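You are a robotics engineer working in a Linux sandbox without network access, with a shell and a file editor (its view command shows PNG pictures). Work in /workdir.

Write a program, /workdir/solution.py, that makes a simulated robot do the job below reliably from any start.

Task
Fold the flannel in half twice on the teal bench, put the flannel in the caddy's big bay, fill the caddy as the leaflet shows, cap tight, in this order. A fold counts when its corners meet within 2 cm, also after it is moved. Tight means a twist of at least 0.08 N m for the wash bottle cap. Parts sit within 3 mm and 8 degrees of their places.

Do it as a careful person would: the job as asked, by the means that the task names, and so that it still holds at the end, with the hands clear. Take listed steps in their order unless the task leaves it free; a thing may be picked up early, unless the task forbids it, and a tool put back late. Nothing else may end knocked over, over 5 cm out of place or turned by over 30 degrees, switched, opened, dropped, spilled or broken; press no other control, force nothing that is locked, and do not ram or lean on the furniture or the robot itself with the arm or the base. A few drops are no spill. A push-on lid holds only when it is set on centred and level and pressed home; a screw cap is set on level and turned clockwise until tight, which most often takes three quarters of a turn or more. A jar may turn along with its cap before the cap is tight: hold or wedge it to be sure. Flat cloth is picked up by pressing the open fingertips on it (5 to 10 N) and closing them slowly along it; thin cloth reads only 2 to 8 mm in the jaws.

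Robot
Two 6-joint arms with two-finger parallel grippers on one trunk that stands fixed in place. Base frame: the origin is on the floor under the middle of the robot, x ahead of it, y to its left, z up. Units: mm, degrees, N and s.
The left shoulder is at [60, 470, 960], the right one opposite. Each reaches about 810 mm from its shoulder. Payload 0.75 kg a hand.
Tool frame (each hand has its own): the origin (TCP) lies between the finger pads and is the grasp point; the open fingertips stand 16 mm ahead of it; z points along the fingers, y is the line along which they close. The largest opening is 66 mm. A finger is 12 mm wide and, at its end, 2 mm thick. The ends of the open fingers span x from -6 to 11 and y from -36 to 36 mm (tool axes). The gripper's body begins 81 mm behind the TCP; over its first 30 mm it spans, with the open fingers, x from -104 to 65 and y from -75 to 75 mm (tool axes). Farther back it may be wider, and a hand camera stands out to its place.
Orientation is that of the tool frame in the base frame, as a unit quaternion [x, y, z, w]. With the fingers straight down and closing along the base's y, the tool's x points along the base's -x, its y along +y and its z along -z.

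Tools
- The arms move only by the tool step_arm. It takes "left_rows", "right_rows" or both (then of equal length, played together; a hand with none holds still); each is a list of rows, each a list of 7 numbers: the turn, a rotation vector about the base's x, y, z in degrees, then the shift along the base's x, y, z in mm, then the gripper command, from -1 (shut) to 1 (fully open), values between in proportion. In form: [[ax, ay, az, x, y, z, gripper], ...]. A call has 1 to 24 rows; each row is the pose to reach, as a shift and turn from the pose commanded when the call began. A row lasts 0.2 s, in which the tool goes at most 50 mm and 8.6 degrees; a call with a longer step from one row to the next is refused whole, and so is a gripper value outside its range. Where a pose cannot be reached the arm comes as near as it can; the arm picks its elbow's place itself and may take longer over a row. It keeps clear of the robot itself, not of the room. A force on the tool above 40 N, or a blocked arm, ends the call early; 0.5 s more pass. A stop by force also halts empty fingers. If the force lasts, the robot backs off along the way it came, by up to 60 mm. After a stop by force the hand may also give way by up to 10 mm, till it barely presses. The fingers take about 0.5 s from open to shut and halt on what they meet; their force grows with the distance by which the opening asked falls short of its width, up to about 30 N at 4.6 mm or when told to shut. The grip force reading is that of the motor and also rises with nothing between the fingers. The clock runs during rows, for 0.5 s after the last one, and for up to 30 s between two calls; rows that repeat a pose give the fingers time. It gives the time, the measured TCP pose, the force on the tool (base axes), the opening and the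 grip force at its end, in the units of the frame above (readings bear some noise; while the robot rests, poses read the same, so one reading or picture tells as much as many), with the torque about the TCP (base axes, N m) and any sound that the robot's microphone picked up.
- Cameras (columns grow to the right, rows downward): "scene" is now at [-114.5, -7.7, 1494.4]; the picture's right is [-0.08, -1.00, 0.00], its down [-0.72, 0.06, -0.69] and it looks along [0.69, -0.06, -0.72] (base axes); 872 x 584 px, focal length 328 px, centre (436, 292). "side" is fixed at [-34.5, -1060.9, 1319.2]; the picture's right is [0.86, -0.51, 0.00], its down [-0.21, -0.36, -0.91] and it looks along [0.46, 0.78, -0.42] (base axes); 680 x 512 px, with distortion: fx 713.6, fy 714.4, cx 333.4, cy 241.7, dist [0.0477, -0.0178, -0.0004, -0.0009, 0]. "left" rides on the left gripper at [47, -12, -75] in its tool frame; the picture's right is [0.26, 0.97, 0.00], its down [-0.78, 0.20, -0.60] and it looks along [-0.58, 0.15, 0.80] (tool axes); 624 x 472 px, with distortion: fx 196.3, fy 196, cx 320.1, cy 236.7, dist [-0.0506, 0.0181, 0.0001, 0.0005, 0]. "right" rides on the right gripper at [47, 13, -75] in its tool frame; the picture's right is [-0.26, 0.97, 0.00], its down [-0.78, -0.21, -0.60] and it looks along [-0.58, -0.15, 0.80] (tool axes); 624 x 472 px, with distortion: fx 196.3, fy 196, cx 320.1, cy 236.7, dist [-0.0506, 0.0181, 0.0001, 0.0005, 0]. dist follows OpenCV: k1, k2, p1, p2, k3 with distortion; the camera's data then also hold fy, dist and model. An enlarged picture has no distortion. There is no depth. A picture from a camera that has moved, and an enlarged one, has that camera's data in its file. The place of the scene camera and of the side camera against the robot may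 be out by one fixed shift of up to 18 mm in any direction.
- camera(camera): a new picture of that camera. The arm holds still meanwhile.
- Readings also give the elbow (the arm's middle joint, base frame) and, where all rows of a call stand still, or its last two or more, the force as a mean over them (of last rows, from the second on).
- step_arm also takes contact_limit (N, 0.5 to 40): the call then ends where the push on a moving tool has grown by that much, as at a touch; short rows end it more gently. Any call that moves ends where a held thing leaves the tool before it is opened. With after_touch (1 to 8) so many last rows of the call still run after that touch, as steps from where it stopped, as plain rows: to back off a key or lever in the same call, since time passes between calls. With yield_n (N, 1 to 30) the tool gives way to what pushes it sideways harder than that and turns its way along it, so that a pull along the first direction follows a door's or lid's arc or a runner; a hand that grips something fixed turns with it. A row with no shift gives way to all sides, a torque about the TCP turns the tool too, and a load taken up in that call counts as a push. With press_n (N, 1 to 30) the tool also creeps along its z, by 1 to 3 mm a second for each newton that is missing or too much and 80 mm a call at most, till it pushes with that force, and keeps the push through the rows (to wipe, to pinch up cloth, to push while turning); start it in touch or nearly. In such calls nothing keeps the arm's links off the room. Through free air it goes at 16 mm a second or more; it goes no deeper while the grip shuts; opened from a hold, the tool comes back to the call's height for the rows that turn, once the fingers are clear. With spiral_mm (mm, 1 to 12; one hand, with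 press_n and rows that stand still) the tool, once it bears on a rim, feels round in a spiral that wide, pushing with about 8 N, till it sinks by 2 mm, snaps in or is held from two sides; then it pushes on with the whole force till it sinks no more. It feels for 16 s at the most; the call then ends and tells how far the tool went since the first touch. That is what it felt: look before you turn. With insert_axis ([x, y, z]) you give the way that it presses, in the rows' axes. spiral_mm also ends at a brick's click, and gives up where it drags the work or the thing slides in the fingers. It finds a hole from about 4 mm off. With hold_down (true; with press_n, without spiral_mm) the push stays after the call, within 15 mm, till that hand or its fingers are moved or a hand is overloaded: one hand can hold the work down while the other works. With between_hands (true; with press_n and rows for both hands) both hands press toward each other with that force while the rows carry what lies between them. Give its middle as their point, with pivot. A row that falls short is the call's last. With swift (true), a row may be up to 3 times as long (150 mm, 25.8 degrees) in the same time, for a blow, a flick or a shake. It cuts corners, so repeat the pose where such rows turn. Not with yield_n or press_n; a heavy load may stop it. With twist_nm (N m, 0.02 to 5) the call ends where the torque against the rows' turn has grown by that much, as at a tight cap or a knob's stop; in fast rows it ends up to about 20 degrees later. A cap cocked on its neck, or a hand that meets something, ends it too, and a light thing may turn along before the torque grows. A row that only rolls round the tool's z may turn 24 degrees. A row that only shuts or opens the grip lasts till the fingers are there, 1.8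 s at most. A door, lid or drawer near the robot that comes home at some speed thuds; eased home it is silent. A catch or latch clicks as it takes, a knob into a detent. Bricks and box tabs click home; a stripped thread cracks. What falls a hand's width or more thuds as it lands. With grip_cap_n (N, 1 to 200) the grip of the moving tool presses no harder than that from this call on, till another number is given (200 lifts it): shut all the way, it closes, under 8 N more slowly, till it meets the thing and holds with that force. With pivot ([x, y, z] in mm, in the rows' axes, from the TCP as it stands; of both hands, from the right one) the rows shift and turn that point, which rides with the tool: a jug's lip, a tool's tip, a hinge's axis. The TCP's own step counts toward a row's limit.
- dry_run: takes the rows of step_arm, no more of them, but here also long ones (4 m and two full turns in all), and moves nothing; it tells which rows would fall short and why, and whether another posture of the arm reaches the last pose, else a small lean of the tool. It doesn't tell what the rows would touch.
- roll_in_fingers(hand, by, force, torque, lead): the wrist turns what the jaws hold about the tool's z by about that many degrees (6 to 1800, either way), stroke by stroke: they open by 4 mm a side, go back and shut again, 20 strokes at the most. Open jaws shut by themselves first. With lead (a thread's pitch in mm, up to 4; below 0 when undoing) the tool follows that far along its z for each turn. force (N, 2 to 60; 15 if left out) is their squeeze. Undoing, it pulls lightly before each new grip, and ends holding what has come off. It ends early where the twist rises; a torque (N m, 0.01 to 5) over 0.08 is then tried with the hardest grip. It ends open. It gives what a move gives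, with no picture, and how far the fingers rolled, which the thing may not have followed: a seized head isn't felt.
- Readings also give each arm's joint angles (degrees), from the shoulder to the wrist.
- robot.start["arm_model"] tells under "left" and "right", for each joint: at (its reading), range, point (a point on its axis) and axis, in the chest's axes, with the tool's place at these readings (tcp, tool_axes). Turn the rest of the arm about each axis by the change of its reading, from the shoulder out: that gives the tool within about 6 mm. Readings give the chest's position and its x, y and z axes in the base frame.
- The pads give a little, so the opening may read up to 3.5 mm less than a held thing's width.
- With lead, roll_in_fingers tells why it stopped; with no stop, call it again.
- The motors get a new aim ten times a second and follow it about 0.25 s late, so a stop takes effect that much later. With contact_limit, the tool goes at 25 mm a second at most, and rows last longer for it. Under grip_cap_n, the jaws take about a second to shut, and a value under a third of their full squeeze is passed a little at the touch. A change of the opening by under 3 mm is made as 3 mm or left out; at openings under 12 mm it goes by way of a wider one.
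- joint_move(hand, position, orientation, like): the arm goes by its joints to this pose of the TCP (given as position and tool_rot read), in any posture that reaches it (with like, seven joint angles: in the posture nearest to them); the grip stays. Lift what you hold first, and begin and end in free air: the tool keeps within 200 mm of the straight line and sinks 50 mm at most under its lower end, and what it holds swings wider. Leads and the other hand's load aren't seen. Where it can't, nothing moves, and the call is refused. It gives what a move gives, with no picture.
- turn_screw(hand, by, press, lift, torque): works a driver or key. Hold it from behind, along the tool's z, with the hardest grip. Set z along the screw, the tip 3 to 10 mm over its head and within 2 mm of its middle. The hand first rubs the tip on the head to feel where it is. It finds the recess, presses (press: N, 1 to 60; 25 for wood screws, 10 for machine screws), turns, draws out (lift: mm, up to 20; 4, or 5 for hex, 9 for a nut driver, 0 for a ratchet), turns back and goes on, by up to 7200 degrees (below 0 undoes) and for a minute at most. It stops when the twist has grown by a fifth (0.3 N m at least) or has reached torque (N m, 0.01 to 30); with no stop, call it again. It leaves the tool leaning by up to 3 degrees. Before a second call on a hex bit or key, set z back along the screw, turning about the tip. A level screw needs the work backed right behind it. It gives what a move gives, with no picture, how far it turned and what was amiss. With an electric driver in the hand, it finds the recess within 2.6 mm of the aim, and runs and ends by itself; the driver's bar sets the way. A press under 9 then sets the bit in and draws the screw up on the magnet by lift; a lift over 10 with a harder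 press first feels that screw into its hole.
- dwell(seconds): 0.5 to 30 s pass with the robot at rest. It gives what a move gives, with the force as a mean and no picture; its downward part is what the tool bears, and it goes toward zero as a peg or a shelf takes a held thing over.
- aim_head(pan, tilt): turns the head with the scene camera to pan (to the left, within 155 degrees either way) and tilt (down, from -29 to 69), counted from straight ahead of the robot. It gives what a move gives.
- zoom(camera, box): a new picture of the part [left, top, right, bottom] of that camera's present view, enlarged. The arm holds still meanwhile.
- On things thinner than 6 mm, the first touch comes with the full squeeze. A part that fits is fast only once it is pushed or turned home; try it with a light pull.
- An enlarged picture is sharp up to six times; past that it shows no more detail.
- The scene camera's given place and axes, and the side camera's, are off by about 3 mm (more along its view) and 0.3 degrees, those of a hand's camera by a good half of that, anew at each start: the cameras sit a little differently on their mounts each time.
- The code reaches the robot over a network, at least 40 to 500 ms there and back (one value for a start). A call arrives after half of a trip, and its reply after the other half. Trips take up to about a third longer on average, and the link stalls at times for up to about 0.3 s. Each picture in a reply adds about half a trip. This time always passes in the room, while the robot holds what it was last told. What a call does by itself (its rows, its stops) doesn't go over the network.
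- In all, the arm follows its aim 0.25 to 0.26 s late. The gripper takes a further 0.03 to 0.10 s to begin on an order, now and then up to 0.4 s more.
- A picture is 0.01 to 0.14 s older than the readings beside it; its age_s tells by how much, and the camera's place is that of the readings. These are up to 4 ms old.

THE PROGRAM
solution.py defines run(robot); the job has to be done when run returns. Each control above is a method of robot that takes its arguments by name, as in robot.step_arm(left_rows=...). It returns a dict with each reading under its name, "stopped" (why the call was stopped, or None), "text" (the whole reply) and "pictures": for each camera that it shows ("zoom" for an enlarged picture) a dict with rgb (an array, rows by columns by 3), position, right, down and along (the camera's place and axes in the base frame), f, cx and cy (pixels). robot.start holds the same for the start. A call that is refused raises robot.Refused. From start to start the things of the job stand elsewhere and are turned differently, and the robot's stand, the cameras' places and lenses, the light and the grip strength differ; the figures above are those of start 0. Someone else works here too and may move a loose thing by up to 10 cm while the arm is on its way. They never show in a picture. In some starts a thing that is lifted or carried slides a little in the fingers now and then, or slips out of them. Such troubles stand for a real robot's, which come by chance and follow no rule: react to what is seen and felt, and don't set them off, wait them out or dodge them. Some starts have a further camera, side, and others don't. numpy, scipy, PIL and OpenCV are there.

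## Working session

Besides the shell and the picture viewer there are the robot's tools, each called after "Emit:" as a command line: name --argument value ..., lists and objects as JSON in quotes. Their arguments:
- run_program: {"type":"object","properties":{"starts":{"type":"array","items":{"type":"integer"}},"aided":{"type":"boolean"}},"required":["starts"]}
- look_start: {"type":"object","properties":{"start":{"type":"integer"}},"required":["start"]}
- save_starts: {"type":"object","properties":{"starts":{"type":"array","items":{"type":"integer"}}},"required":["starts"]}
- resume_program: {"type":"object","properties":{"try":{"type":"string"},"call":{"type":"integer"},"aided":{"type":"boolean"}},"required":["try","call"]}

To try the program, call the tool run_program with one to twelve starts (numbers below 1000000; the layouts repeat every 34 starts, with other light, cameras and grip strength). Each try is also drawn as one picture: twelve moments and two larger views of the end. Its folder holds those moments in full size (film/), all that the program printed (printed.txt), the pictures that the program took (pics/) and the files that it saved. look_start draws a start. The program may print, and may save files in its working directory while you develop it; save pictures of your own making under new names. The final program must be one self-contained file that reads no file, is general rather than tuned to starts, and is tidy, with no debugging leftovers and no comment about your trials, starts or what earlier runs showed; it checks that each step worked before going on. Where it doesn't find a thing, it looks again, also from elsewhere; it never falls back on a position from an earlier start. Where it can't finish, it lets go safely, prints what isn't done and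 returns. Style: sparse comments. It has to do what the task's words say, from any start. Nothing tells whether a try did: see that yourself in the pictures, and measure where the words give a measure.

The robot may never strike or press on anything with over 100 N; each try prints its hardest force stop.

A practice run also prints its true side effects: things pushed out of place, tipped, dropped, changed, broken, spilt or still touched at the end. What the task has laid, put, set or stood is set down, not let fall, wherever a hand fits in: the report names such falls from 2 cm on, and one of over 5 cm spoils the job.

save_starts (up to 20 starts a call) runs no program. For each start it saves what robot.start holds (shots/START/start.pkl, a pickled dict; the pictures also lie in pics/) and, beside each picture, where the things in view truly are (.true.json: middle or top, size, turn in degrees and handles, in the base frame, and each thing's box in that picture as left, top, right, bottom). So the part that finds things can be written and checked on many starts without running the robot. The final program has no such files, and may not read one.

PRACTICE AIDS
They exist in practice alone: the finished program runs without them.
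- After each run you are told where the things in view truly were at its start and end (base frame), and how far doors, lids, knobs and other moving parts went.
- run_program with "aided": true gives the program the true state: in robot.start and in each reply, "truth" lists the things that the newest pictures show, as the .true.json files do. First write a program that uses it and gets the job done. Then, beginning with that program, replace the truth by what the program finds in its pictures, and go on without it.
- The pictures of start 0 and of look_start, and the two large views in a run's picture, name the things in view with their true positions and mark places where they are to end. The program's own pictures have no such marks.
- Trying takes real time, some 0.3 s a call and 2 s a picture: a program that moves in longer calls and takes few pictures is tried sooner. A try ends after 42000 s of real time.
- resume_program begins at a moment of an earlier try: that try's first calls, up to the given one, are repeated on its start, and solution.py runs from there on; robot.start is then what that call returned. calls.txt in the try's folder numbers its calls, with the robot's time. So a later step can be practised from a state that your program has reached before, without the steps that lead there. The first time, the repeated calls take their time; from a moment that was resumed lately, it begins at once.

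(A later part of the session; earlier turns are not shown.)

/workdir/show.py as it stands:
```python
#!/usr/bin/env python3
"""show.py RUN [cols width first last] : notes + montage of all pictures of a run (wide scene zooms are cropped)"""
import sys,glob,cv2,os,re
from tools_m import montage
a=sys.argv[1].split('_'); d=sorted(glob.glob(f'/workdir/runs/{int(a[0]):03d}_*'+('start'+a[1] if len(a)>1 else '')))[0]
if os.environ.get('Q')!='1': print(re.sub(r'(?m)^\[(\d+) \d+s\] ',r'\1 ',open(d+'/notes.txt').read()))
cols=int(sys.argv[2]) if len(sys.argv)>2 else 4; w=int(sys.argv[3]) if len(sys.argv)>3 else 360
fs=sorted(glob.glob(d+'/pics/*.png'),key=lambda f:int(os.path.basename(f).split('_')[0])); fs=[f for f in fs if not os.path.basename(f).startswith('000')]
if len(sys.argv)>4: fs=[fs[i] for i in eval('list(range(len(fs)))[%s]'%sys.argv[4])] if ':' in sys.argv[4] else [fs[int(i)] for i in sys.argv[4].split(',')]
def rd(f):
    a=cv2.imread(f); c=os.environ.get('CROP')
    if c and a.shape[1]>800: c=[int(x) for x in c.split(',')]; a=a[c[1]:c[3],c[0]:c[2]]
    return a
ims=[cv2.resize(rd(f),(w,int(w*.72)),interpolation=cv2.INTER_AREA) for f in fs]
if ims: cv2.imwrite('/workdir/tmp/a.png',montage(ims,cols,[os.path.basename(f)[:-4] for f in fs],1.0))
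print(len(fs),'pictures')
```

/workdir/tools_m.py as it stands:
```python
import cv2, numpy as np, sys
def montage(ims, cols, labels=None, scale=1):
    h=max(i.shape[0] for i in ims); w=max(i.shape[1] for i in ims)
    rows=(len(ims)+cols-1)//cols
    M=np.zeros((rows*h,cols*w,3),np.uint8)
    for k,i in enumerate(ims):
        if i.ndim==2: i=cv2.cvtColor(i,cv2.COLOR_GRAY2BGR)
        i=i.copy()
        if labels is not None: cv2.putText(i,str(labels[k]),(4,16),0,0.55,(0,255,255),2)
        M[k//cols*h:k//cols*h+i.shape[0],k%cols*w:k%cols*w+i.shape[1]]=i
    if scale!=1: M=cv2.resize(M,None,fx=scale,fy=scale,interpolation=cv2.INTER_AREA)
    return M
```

```bash
cd /workdir && CROP=380,80,860,430 ./show.py 25 4 400 1:
```

```text
132 cloth [[454, -23, 1], [449, -11, 14], [439, -7, 14], [447, -14, 1]] top 31.00 open 0.27
136 press [('left', '-0.9 4.0 1.0 f 6.0'), ('right', '-1.8 5.8 1.8 f 5.2')]
137 press [('left', '-1.1 4.0 0.1 f 8.0'), ('right', '-1.9 5.8 0.1 f 4.9')]
138 shut [('left', 11.7, 22.4), ('right', 6.3, 5.7)]
139 run None 4.30 4.90 [323.25 111.22  41.1 ] [322.96  -3.73  41.3 ] 154.98
142 cloth [[435, -23, 1], [428, -14, 14], [416, -18, 14], [428, -17, 1]] top 72.00 open 0.20
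143 run None 4.30 4.90 [546.04 -19.21 167.35] [ 545.79 -132.56  169.45] 141.12
144 cloth [[565, -169, 51], [570, -153, 59], [574, -155, 74], [558, -153, 50]] top 199.00 open 0.08
146 run None 4.30 4.90 [432.09 -19.21  32.12] [ 432.72 -133.74   30.52] 154.82
147 cloth [[543, -173, 9], [540, -155, 22], [529, -158, 22], [539, -154, 10]] top 61.00 open 0.22
150 run None 40.30 39.80 [429.88 -18.02  90.53] [ 429.71 -135.5    90.96] 155.14
153 cloth [[544, -173, 9], [541, -155, 22], [530, -158, 22], [540, -154, 10]] top 48.00 open 0.25
153 [ 499.85 -127.01    0.  ] [[ 544.35 -173.01  749.  ]
 [ 550.35  -26.01  788.  ]
 [ 407.35  -11.01  781.  ]
 [ 406.35 -155.01  772.  ]]
153 CHECKPOINT laid
156 [ 490.4  -125.7     8.32] [-0.3  0.   8.3]
161 cloth [[566, -199, 9], [564, -181, 21], [552, -185, 21], [562, -180, 10]] top 36.00 open 0.27
161 [ 499.85 -127.01    0.  ] [[ 566.35 -199.01  749.  ]
 [ 568.35  -44.01  776.  ]
 [ 425.35  -35.01  762.  ]
 [ 418.35 -181.01  761.  ]]
161 CHECKPOINT bay
161 END wall 173.24 cpu 1.01

9 pictures
```

View /workdir/tmp/a.png

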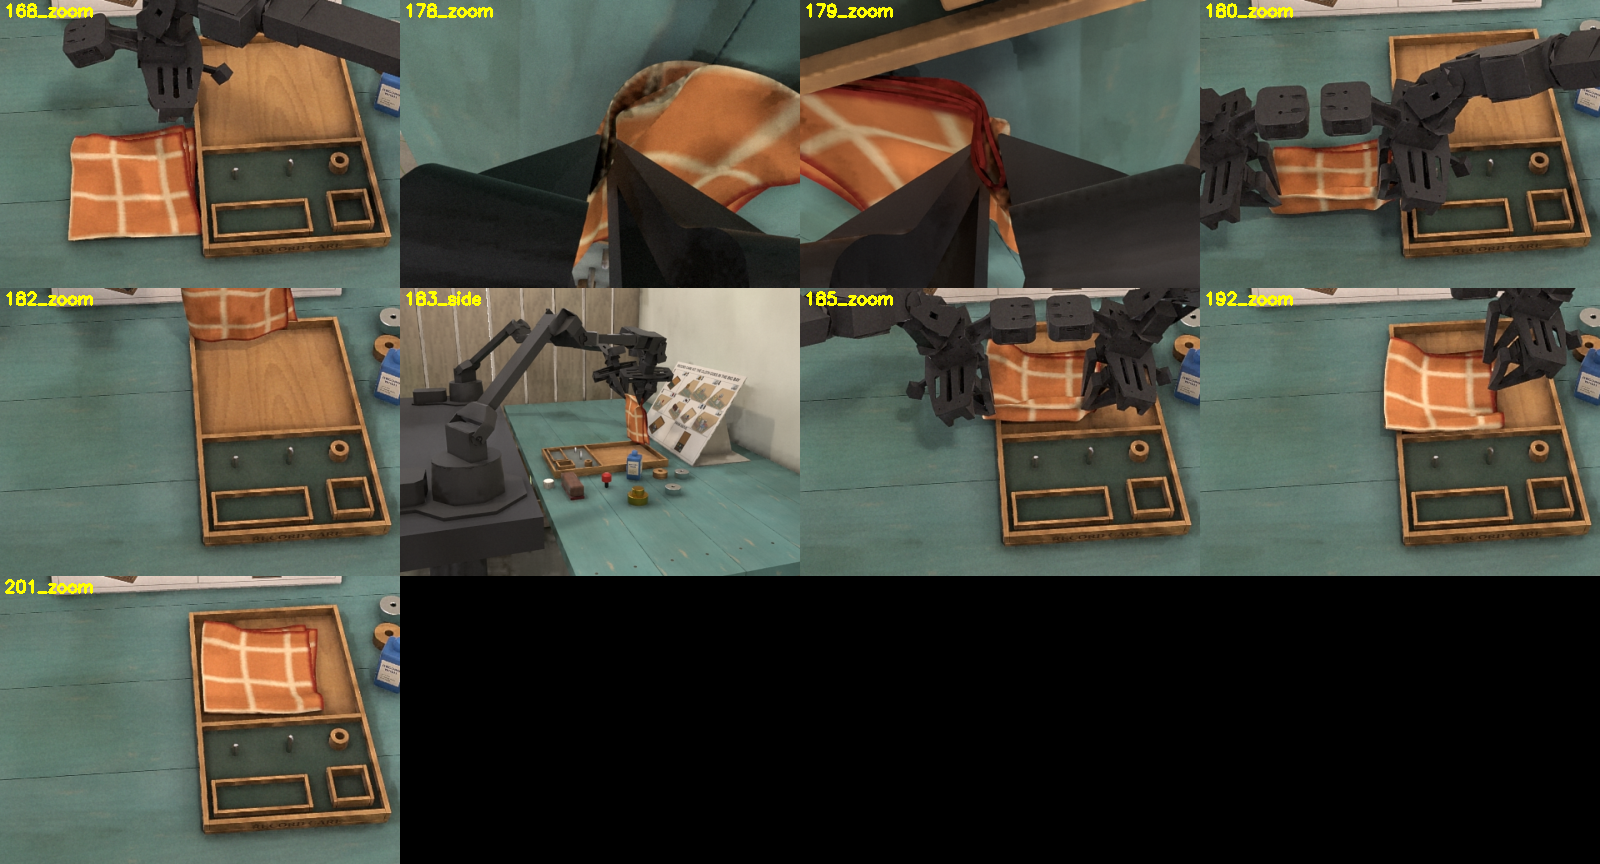

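```bash
cd /workdir && ls && ls src exp dev runs && wc -l src/*
```

```text
build.py
dev
exp
mont.py
pics
runs
shots
show.py
solution.py
src
start0
tmp
tools_m.py
dev:
ba.pkl
ba.py
em.py
em2.py
geo0.py
harness.py
kin0.py
lib.py
ov.py
t1.py
t2.py
t3.py
t4.py
t5.py
t6.py

exp:
c1.py
c10.py
c2.py
c3.py
c4.py
c5.py
c6.py
c7.py
c8.py
c9.py
cal.py
common.py
e1.py
e2.py
e3.py

runs:
002_start1
004_start9
005_start9
006_start9
007_start9
008_start10
008_start11
008_start9
009_start10
009_start9
010_start10
011_start10
012_start9
013_start9
014_start9
015_start9
016_start15
016_start8
016_start9
017_start9
018_start9
019_start9
020_start9
021_start9
022_start9
023_start9
024_start9
025_start9

src:
a_geom.py
b_arm.py
c_fit.py
m_bench.py
y_job.py
  213 src/a_geom.py
  279 src/b_arm.py
  223 src/c_fit.py
   93 src/m_bench.py
    2 src/y_job.py
  810 total
```

```bash
cd /workdir && cat src/a_geom.py src/b_arm.py
```

```text
import copy

import cv2
import numpy as np
from scipy import ndimage

BENCH = 740.0
UP = np.array([0.0, 0.0, 1.0])
DEG = np.pi / 180


class Trouble(Exception):
    """A step did not work out."""


# ---------------------------------------------------------------- geometry

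def vec(*values):
    return np.array(values, float)


def norm(v):
    return float(np.linalg.norm(v))


def unit(v):
    v = np.asarray(v, float)
    return v / (np.linalg.norm(v, axis=-1, keepdims=True) + 1e-12)


def wrap(angle, period=360.0):
    return (angle + period / 2) % period - period / 2


def heading(v):
    return float(np.degrees(np.arctan2(v[1], v[0])))


def toward(degrees):
    return vec(np.cos(degrees * DEG), np.sin(degrees * DEG), 0)


def rot(rotvec):
    return cv2.Rodrigues(np.asarray(rotvec, float).reshape(3, 1))[0]


def rotvec_of(R):
    v = vec(R[2, 1] - R[1, 2], R[0, 2] - R[2, 0], R[1, 0] - R[0, 1]) / 2
    cos = (np.trace(R) - 1) / 2
    if cos < -0.99:
        return cv2.Rodrigues(np.ascontiguousarray(R))[0].ravel()
    return unit(v) * np.arctan2(norm(v), cos)


def square_up(R):
    u, _, vt = np.linalg.svd(np.asarray(R, float))
    return u @ vt


def pose(p=(0, 0, 0), R=None):
    T = np.eye(4)
    T[:3, 3] = p
    if R is not None:
        T[:3, :3] = R
    return T


def flat_pose(x, y, yaw=0.0, z=BENCH):
    return pose((x, y, z), rot(UP * yaw * DEG))


def inv(T):
    return pose(-T[:3, :3].T @ T[:3, 3], T[:3, :3].T)


def apply(T, points):
    return np.asarray(points, float) @ T[:3, :3].T + T[:3, 3]


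def nudged(T, d):
    """T shifted by d[:3] and turned about its own origin by d[3:], both in the outer axes."""
    return pose(T[:3, 3] + d[:3], rot(d[3:]) @ T[:3, :3])


def shifted(T, d):
    return pose(T[:3, 3] + d, T[:3, :3])


def gap(A, B):
    """The nudge that takes B to A."""
    return np.r_[A[:3, 3] - B[:3, 3], rotvec_of(A[:3, :3] @ B[:3, :3].T)]


def mean_pose(poses):
    mean = np.mean(poses, 0)
    return pose(mean[:3, 3], square_up(mean[:3, :3]))


def lever(arm):
    """Carries a nudge about one point over to a point that lies at arm from it."""
    M = np.eye(6)
    M[:3, 3:] = [[0, arm[2], -arm[1]], [-arm[2], 0, arm[0]], [arm[1], -arm[0], 0]]
    return M


def spread(shift, turn):
    return np.diag(np.r_[np.ones(3) * shift, np.ones(3) * turn * DEG] ** 2)


def tilt_of(T):
    return float(np.degrees(np.arccos(np.clip(T[2, 2], -1, 1))))


def hand_pose(p, facing, lean=0.0, lean_to=None):
    """Fingers down with the camera looking toward facing; the tips lean out toward lean_to."""
    R = rot(UP * facing * DEG) @ np.diag([-1.0, 1.0, -1.0])
    way = toward(facing if lean_to is None else lean_to)
    return pose(p, rot(np.cross(way, UP) * lean * DEG) @ R)


class View:
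    """A picture with its camera."""

    def __init__(self, picture):
        self.rgb = np.asarray(picture["rgb"])
        axes = np.column_stack([picture["right"], picture["down"], picture["along"]])
        self.T = self.told = pose(picture["position"], square_up(axes))
        self.f = vec(picture["f"], picture.get("fy", picture["f"]))
        self.c = vec(picture["cx"], picture["cy"]) - 0.5
        self.dist = np.array(picture.get("dist", [0.0] * 5), float)
        self.size = vec(self.rgb.shape[1], self.rgb.shape[0])
        self.hidden = np.zeros(self.rgb.shape[:2], bool)

    @property
    def eye(self):
        return self.T[:3, 3]

    def _bend(self, x, y):
        k1, k2, p1, p2, k3 = self.dist
        r2 = np.minimum(x * x + y * y, 6.0)
        return (1 + r2 * (k1 + r2 * (k2 + r2 * k3)),
                2 * p1 * x * y + p2 * (r2 + 2 * x * x), p1 * (r2 + 2 * y * y) + 2 * p2 * x * y)

    def project(self, points):
        X = (np.asarray(points, float) - self.eye) @ self.T[:3, :3]
        z = np.maximum(X[..., 2], 0.02 * np.linalg.norm(X, axis=-1) + 1e-6)
        x, y = X[..., 0] / z, X[..., 1] / z
        g, dx, dy = self._bend(x, y)
        return np.stack([x * g + dx, y * g + dy], -1) * self.f + self.c

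    def rays(self, pixels):
        d = (np.asarray(pixels, float) - self.c) / self.f
        x, y = d[..., 0], d[..., 1]
        for _ in range(8 if self.dist.any() else 0):
            g, dx, dy = self._bend(x, y)
            x, y = (d[..., 0] - dx) / g, (d[..., 1] - dy) / g
        return unit(np.stack([x, y, np.ones_like(x)], -1) @ self.T[:3, :3].T)

    def on_plane(self, pixels, z):
        D = self.rays(pixels)
        return self.eye + D * ((z - self.eye[2]) / np.minimum(D[..., 2], -1e-3))[..., None]

    def sees(self, pixels, margin=5):
        inside = ((pixels >= margin) & (pixels <= self.size - 1 - margin)).all(-1)
        at = np.clip(pixels, 0, self.size - 1).round().astype(int)
        return inside & ~self.hidden[at[..., 1], at[..., 0]]

    def hide(self, points, grow=3):
        """Marks what lies behind the convex hull of these points as not to be used."""
        hull = cv2.convexHull(np.clip(self.project(points), -3000, 3000).round().astype(np.int32))
        mask = np.zeros(self.hidden.shape, np.uint8)
        cv2.fillConvexPoly(mask, hull, 1)
        if grow:
            cv2.polylines(mask, [hull], True, 1, 2 * grow)
        self.hidden = self.hidden | (mask > 0)


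class Plan:
    """A level grid over the bench: rows run along x, columns along y."""

    def __init__(self, low, high, step):
        self.low, self.step = np.asarray(low, float)[:2], step
        self.shape = tuple(np.ceil((np.asarray(high)[:2] - self.low) / step).astype(int) + 1)
        self.xy = self.world(np.stack(np.indices(self.shape), -1))

    def world(self, cells):
        return self.low + np.asarray(cells, float) * self.step

    def cells(self, points):
        return (np.asarray(points, float)[..., :2] - self.low) / self.step

    def warp(self, view, z, image=None):
        """The picture laid out on the plane at height z, and where it is valid."""
        pixels = view.project(np.dstack([self.xy, np.full(self.shape, float(z))]))
        image = view.rgb if image is None else image
        flat = cv2.remap(image, pixels.astype(np.float32), None, cv2.INTER_LINEAR,
                         borderMode=cv2.BORDER_REPLICATE)
        return flat.astype(np.float32), view.sees(pixels, 1)

    def fill(self, polygon):
        mask = np.zeros(self.shape, np.uint8)
        cv2.fillPoly(mask, [(self.cells(polygon)[:, ::-1] * 16).round().astype(np.int32)], 1, shift=4)
        return mask > 0


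def box_corners(low, high):
    return np.array([[x, y, z] for x in (low[0], high[0]) for y in (low[1], high[1])
                     for z in (low[2], high[2])], float)


def ring(radius, z, count=24):
    a = np.arange(count) * 2 * np.pi / count
    return np.stack([radius * np.cos(a), radius * np.sin(a), np.full(count, float(z))], 1)
# ---------------------------------------------------------------- arms

JOINTS = [0, 1, 3, 4, 5, 6]
REACH = 597.0
WRIST = 200.0
TIP = 14.0
OPEN = 66.0
# Unknowns of an arm: joint zeros, foot shift and turn, camera mount shift and turn, sag.
DOUBT = np.r_[[2 * DEG] * 6, 11, 11, 5, [0.35 * DEG] * 3, [0.5] * 3, [0.25 * DEG] * 3, [0.3 * DEG] * 2]


class Arm:
    """One arm, moved in the bench's frame. It learns how its readings differ from where it truly is."""

    def __init__(self, robot, side):
        self.robot, self.side, self.reply = robot, side, robot.start
        model = robot.start["arm_model"][side]
        chest = np.array(robot.start["chest position"], float)
        self.home = np.radians(model["at"])[JOINTS]
        self.limits = np.radians(model["range"])[JOINTS]
        self.points = np.array(model["point"], float)[JOINTS] + chest
        self.axes = unit(np.array(model["axis"], float)[JOINTS])
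        self.tool = pose(np.array(model["tcp"]) + chest, square_up(np.array(model["tool_axes"]).T))
        self.shoulder = self.points[1]
        self.error = np.zeros(len(DOUBT))
        self.error_cov = np.diag(DOUBT ** 2)
        self.sightings = []
        self.grip = 1.0
        self.take(robot.start)
        view = View(robot.start["pictures"][side])
        self.mounts, self.lenses = [inv(self.read) @ view.told], []
        self.lens = self.mounts[0]
        self.find_fingers(view)
        self.command, self.aim, self.goal = None, self.T, self.q
        self.trend, self.bias = np.zeros(6), np.zeros(6)

    def _chain(self, q):
        R, t = np.eye(3), np.zeros(3)
        points, axes = np.zeros((6, 3)), np.zeros((6, 3))
        for j in range(6):
            points[j], axes[j] = R @ self.points[j] + t, R @ self.axes[j]
            turn = rot(axes[j] * (q[j] - self.home[j]))
            R, t = turn @ R, turn @ (t - points[j]) + points[j]
        T = pose(t, R) @ self.tool
        return T, np.r_[np.cross(axes, T[:3, 3] - points).T, axes.T], points

    def _true(self, q, error=None):
        e = self.error if error is None else error
        T, J, points = self._chain(q)
        out = [norm((points[4] - points[j])[:2]) / 500 for j in (1, 2)]
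        T, J, _ = self._chain(q + e[:6] + np.r_[0, e[18:20] * out, 0, 0, 0])
        foot = pose(self.shoulder + e[6:9], rot(e[9:12])) @ pose(-self.shoulder)
        return foot @ T, J

    def _solve(self, T, q, forward):
        for _ in range(30):
            now, J = forward(q)[:2]
            miss = gap(T, now) * vec(1, 1, 1, 200, 200, 200)
            if norm(miss) < 0.01:
                break
            J = J * vec(1, 1, 1, 200, 200, 200)[:, None]
            step = np.linalg.solve(J.T @ J + 4 * np.eye(6), J.T @ miss)
            q = q + step * min(1, 0.4 / np.abs(step).max())
            q[2] = max(q[2], 19 * DEG)
        return q

    def take(self, reply):
        self.reply = reply
        x, y, z, w = unit(self.value("tool_rot"))
        R = rot(unit(vec(x, y, z)) * 2 * np.arctan2(norm(vec(x, y, z)), w))
        self.read = pose(self.value("position"), R)
        self.q = self._solve(self.read, np.radians(self.value("joint angles"))[JOINTS], self._chain)

    def value(self, name):
        return np.array(self.reply[f"{self.side}_{name}"], float)

    @property
    def T(self):
        return self._true(self.q)[0] @ inv(self._chain(self.q)[0]) @ self.read

    @property
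    def width(self):
        return float(self.value("width"))

    def stretch(self, T):
        """How far beyond comfortable reach this tool pose lies (negative: within)."""
        return norm(apply(T, (0, 0, -WRIST)) - self.shoulder - self.error[6:9]) - REACH

    def bearing(self, p):
        return heading(np.asarray(p)[:2] - self.shoulder[:2])

    def lean_for(self, p, facing, spare=0.0, lean_to=None):
        """The least outward lean of the tool that brings p within reach, or None."""
        return next((lean for lean in np.arange(0.0, 76.0)
                     if self.stretch(hand_pose(p, facing, lean, lean_to)) <= -spare), None)

    # Seeing

    def _camera(self, q, error):
        return self._true(q, error)[0] @ self.lens @ pose(error[12:15], rot(error[15:18]))

    def _camera_slopes(self, q):
        T = self._camera(q, self.error)
        return T, np.stack([gap(self._camera(q, self.error + d), T) / d.sum()
                            for d in np.diag(DOUBT * 0.01)], 1)

    def camera_cov(self):
        H = self._camera_slopes(self.q)[1]
        return H @ self.error_cov @ H.T + spread(0.5, 0.15)

    def look(self, box=None):
        if box is None:
            picture = self.robot.camera(camera=self.side)["pictures"][self.side]
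        else:
            picture = self.robot.zoom(camera=self.side, box=box)["pictures"]["zoom"]
        view = View(picture)
        self.mounts = self.mounts[-30:] + [inv(self.read) @ view.told]
        self.read = view.told @ inv(mean_pose(self.mounts))
        self.q = self._solve(self.read, self.q, self._chain)
        view.T = self.T @ self.lens @ pose(self.error[12:15], rot(self.error[15:18]))
        view.tool = self.T
        for side in (-1, 1):
            for part in FINGER:
                view.hide(apply(view.tool, (part + vec(0, self.width / 2, 0)) * vec(1, side, 1)))
        return view

    def find_fingers(self, view):
        lens = fit_fingers(view, mean_pose(self.mounts), self.width)
        if lens is not None:
            self.lenses.append(lens)
            self.lens = mean_pose(self.lenses)

    def learn(self, camera, cov):
        """Takes in that the camera, at the present joint readings, truly stands at this pose."""
        self.sightings.append((self.q.copy(), camera, np.linalg.inv(cov + spread(0.3, 0.08))))
        for _ in range(3):
            A, b = np.diag(DOUBT ** -2), -self.error / DOUBT ** 2
            for q, seen, weight in self.sightings:
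                T, H = self._camera_slopes(q)
                miss = gap(seen, T)
                weight = weight / (1 + (miss @ weight @ miss / 60 if _ else 0))
                A, b = A + H.T @ weight @ H, b + H.T @ weight @ miss
            self.error_cov = np.linalg.inv(A)
            self.error = self.error + self.error_cov @ b
        self.aim = self._true(self.goal)[0]

    # Moving

    def _lead(self, q):
        """How far each joint's command has to lead it: by its sag, and by its friction on the side it moves to."""
        T, _, points = self._chain(q)
        out = norm(((T[:3, 3] + points[4]) / 2 - self.shoulder)[:2])
        low = vec(-0.27, 0.1 - 0.0042 * out, -0.7, -0.15, -0.3, -0.3)
        high = vec(0.27, 0.3 - 0.0014 * out, -0.2, 0.15, 0.2, 0.3)
        return ((high + low) + self.trend * (high - low)) / 2 * DEG + self.bias

    def rest(self):
        """Takes the arm to be held just where it is, as it is after a stop."""
        self.trend, self.bias = np.zeros(6), np.zeros(6)
        self.command, self.aim, self.goal = self._chain(self.q + self._lead(self.q))[0], self.T, self.q

    def sync(self):
        """In free air: sets the commanded pose outright, so that it is known."""
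        self.rest()
        T = self.command
        half = rotvec_of(T[:3, :3]) / 2
        quaternion = np.r_[unit(half) * np.sin(norm(half)), np.cos(norm(half))]
        self.take(self.robot.joint_move(hand=self.side, position=T[:3, 3].tolist(), orientation=quaternion.tolist(),
                                         like=self.value("joint angles").tolist()))
        self.aim, self.goal = self.T, self.q

    def commands(self, path, trim=False):
        """The commands that take the tool along these poses. With trim, the last move's miss is made up for."""
        q, commands = self.q, []
        for T in path:
            goal = self._solve(T, q, self._true)
            trend = np.clip(self.trend + (goal - q) / (0.08 * DEG), -1, 1)
            if trim and not commands:
                gain = np.where(trend * self.trend > 0, 0.85, 0.45)
                self.bias = np.clip(self.bias + gain * (self.goal - q), -1.5 * DEG, 1.5 * DEG)
            self.bias = self.bias * np.exp(-np.abs(goal - q).max() / (40 * DEG))
            q, self.trend = goal, trend
            aim = q + self._lead(q)
            aim[2] = max(aim[2], 15 * DEG)
            commands.append(self._chain(aim)[0])
        self.aim, self.goal = path[-1], q
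        return commands

    def follow(self, path, width=None, trim=False, **options):
        """Plays tool poses, one a row. Returns why it stopped."""
        return play({self: (self.commands(path, trim), self.grip_for(width))}, **options)

    def grip_for(self, width):
        return self.grip if width is None else np.clip(np.asarray(width) / 33 - 1, -1, 1)

    def go(self, *stops, **options):
        return go({self: stops}, **options)

    def swing(self, T, speed=230.0, **options):
        """Moves to T on an arc about the shoulder, so as to stay within reach."""
        hub = pose(self.shoulder * vec(1, 1, 0))
        turn = wrap(self.bearing(T[:3, 3]) - self.bearing(self.aim[:3, 3]))
        count = int(abs(turn) / 20) + 1

        def swung(A, angle):
            return hub @ pose(R=rot(UP * angle * DEG)) @ inv(hub) @ A

        d = gap(swung(T, -turn), self.aim)
        return self.go(*[swung(nudged(self.aim, d * s), turn * s) for s in np.arange(1, count + 1) / count],
                       speed=speed, **options)

    def settle(self, T, point=(0, 0, 0), within=0.8, depth=1.2, turn=1.0, tries=6):
        """Corrects the pose until this point of the tool lies so near to where T would have it."""
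        for left in range(tries, -1, -1):
            now = self.T
            miss, twist = apply(T, point) - apply(now, point), gap(T, now)[3:]
            near = norm(miss[:2]) <= within and abs(miss[2]) <= depth and norm(twist) <= turn * DEG
            note('   settle', miss, twist / DEG)  #dev
            if near or not left:
                return near
            R = rot(twist * np.clip(2 * norm(twist) / (turn * DEG) - 1, 0, 1)) @ now[:3, :3]
            miss[2] *= np.clip(2 * abs(miss[2]) / depth - 1, 0, 1)
            goal = pose(apply(now, point) + miss - R @ np.asarray(point, float), R)
            if self.follow([goal], trim=True):
                return False

    def set_width(self, width, rows=1, **options):
        return set_widths([self], width, rows, **options)


def play(moves, **options):
    """Sends commanded poses and grips, the same number for each arm. Returns why it stopped."""
    arms = list(moves)
    count = len(moves[arms[0]][0])
    rows = {arm: [] for arm in arms}
    last = {arm: arm.command for arm in arms}
    for k in range(count):
        steps = {arm: gap(moves[arm][0][k], last[arm]) for arm in arms}
        parts = int(max(max(norm(d[:3]) / 49, norm(d[3:]) / (8.4 * DEG)) for d in steps.values())) + 1
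        for arm in arms:
            grip = np.broadcast_to(moves[arm][1], count)[k]
            rows[arm] += [(nudged(last[arm], steps[arm] * (i + 1) / parts), grip) for i in range(parts)]
            last[arm] = moves[arm][0][k]
    for first in range(0, len(rows[arms[0]]), 24):
        call = {}
        for arm in arms:
            batch = [(gap(T, arm.command), grip) for T, grip in rows[arm][first:first + 24]]
            call[f"{arm.side}_rows"] = [[float(v) for v in (*np.degrees(d[3:]), *d[:3], grip)] for d, grip in batch]
        reply = arms[0].robot.step_arm(**call, **options)
        for arm in arms:
            arm.take(reply)
            arm.command, arm.grip = rows[arm][first:first + 24][-1]
            if reply["stopped"]:
                arm.rest()
        if reply["stopped"]:
            return reply["stopped"]
    return None


def go(stops, speed=200.0, width=None, trim=False, **options):
    """Moves each arm in straight lines through its tool poses, in step, easing out at the last."""
    paths = {arm: [arm.aim] for arm in stops}
    legs = list(zip(*stops.values()))
    for leg in legs:
        steps = {arm: gap(T, paths[arm][-1]) for arm, T in zip(stops, leg)}
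        shift, turn = (max(norm(d[part]) for d in steps.values()) for part in (slice(3), slice(3, 6)))
        count = int(max(shift / (0.2 * speed), turn / (min(7.5, speed / 15) * DEG))) + 1
        shares = np.arange(1, count + 1) / count
        if leg is legs[-1] and max(shift, 200 * turn) / count > 10:
            shares = np.r_[shares[:-1], 1 - 0.4 / count, 1 - 0.12 / count, 1 - 0.02 / count, 1]
        for arm, path in paths.items():
            path += [nudged(path[-1], steps[arm] * s) for s in shares]
    return play({arm: (arm.commands(path[1:], trim), arm.grip_for(width)) for arm, path in paths.items()}, **options)


def set_widths(arms, width, rows=1, **options):
    """Moves the fingers, over so many rows, with the arms still."""
    return play({arm: ([arm.command] * rows, np.linspace(arm.grip, arm.grip_for(width), rows + 1)[1:])
                 for arm in arms}, **options)
```

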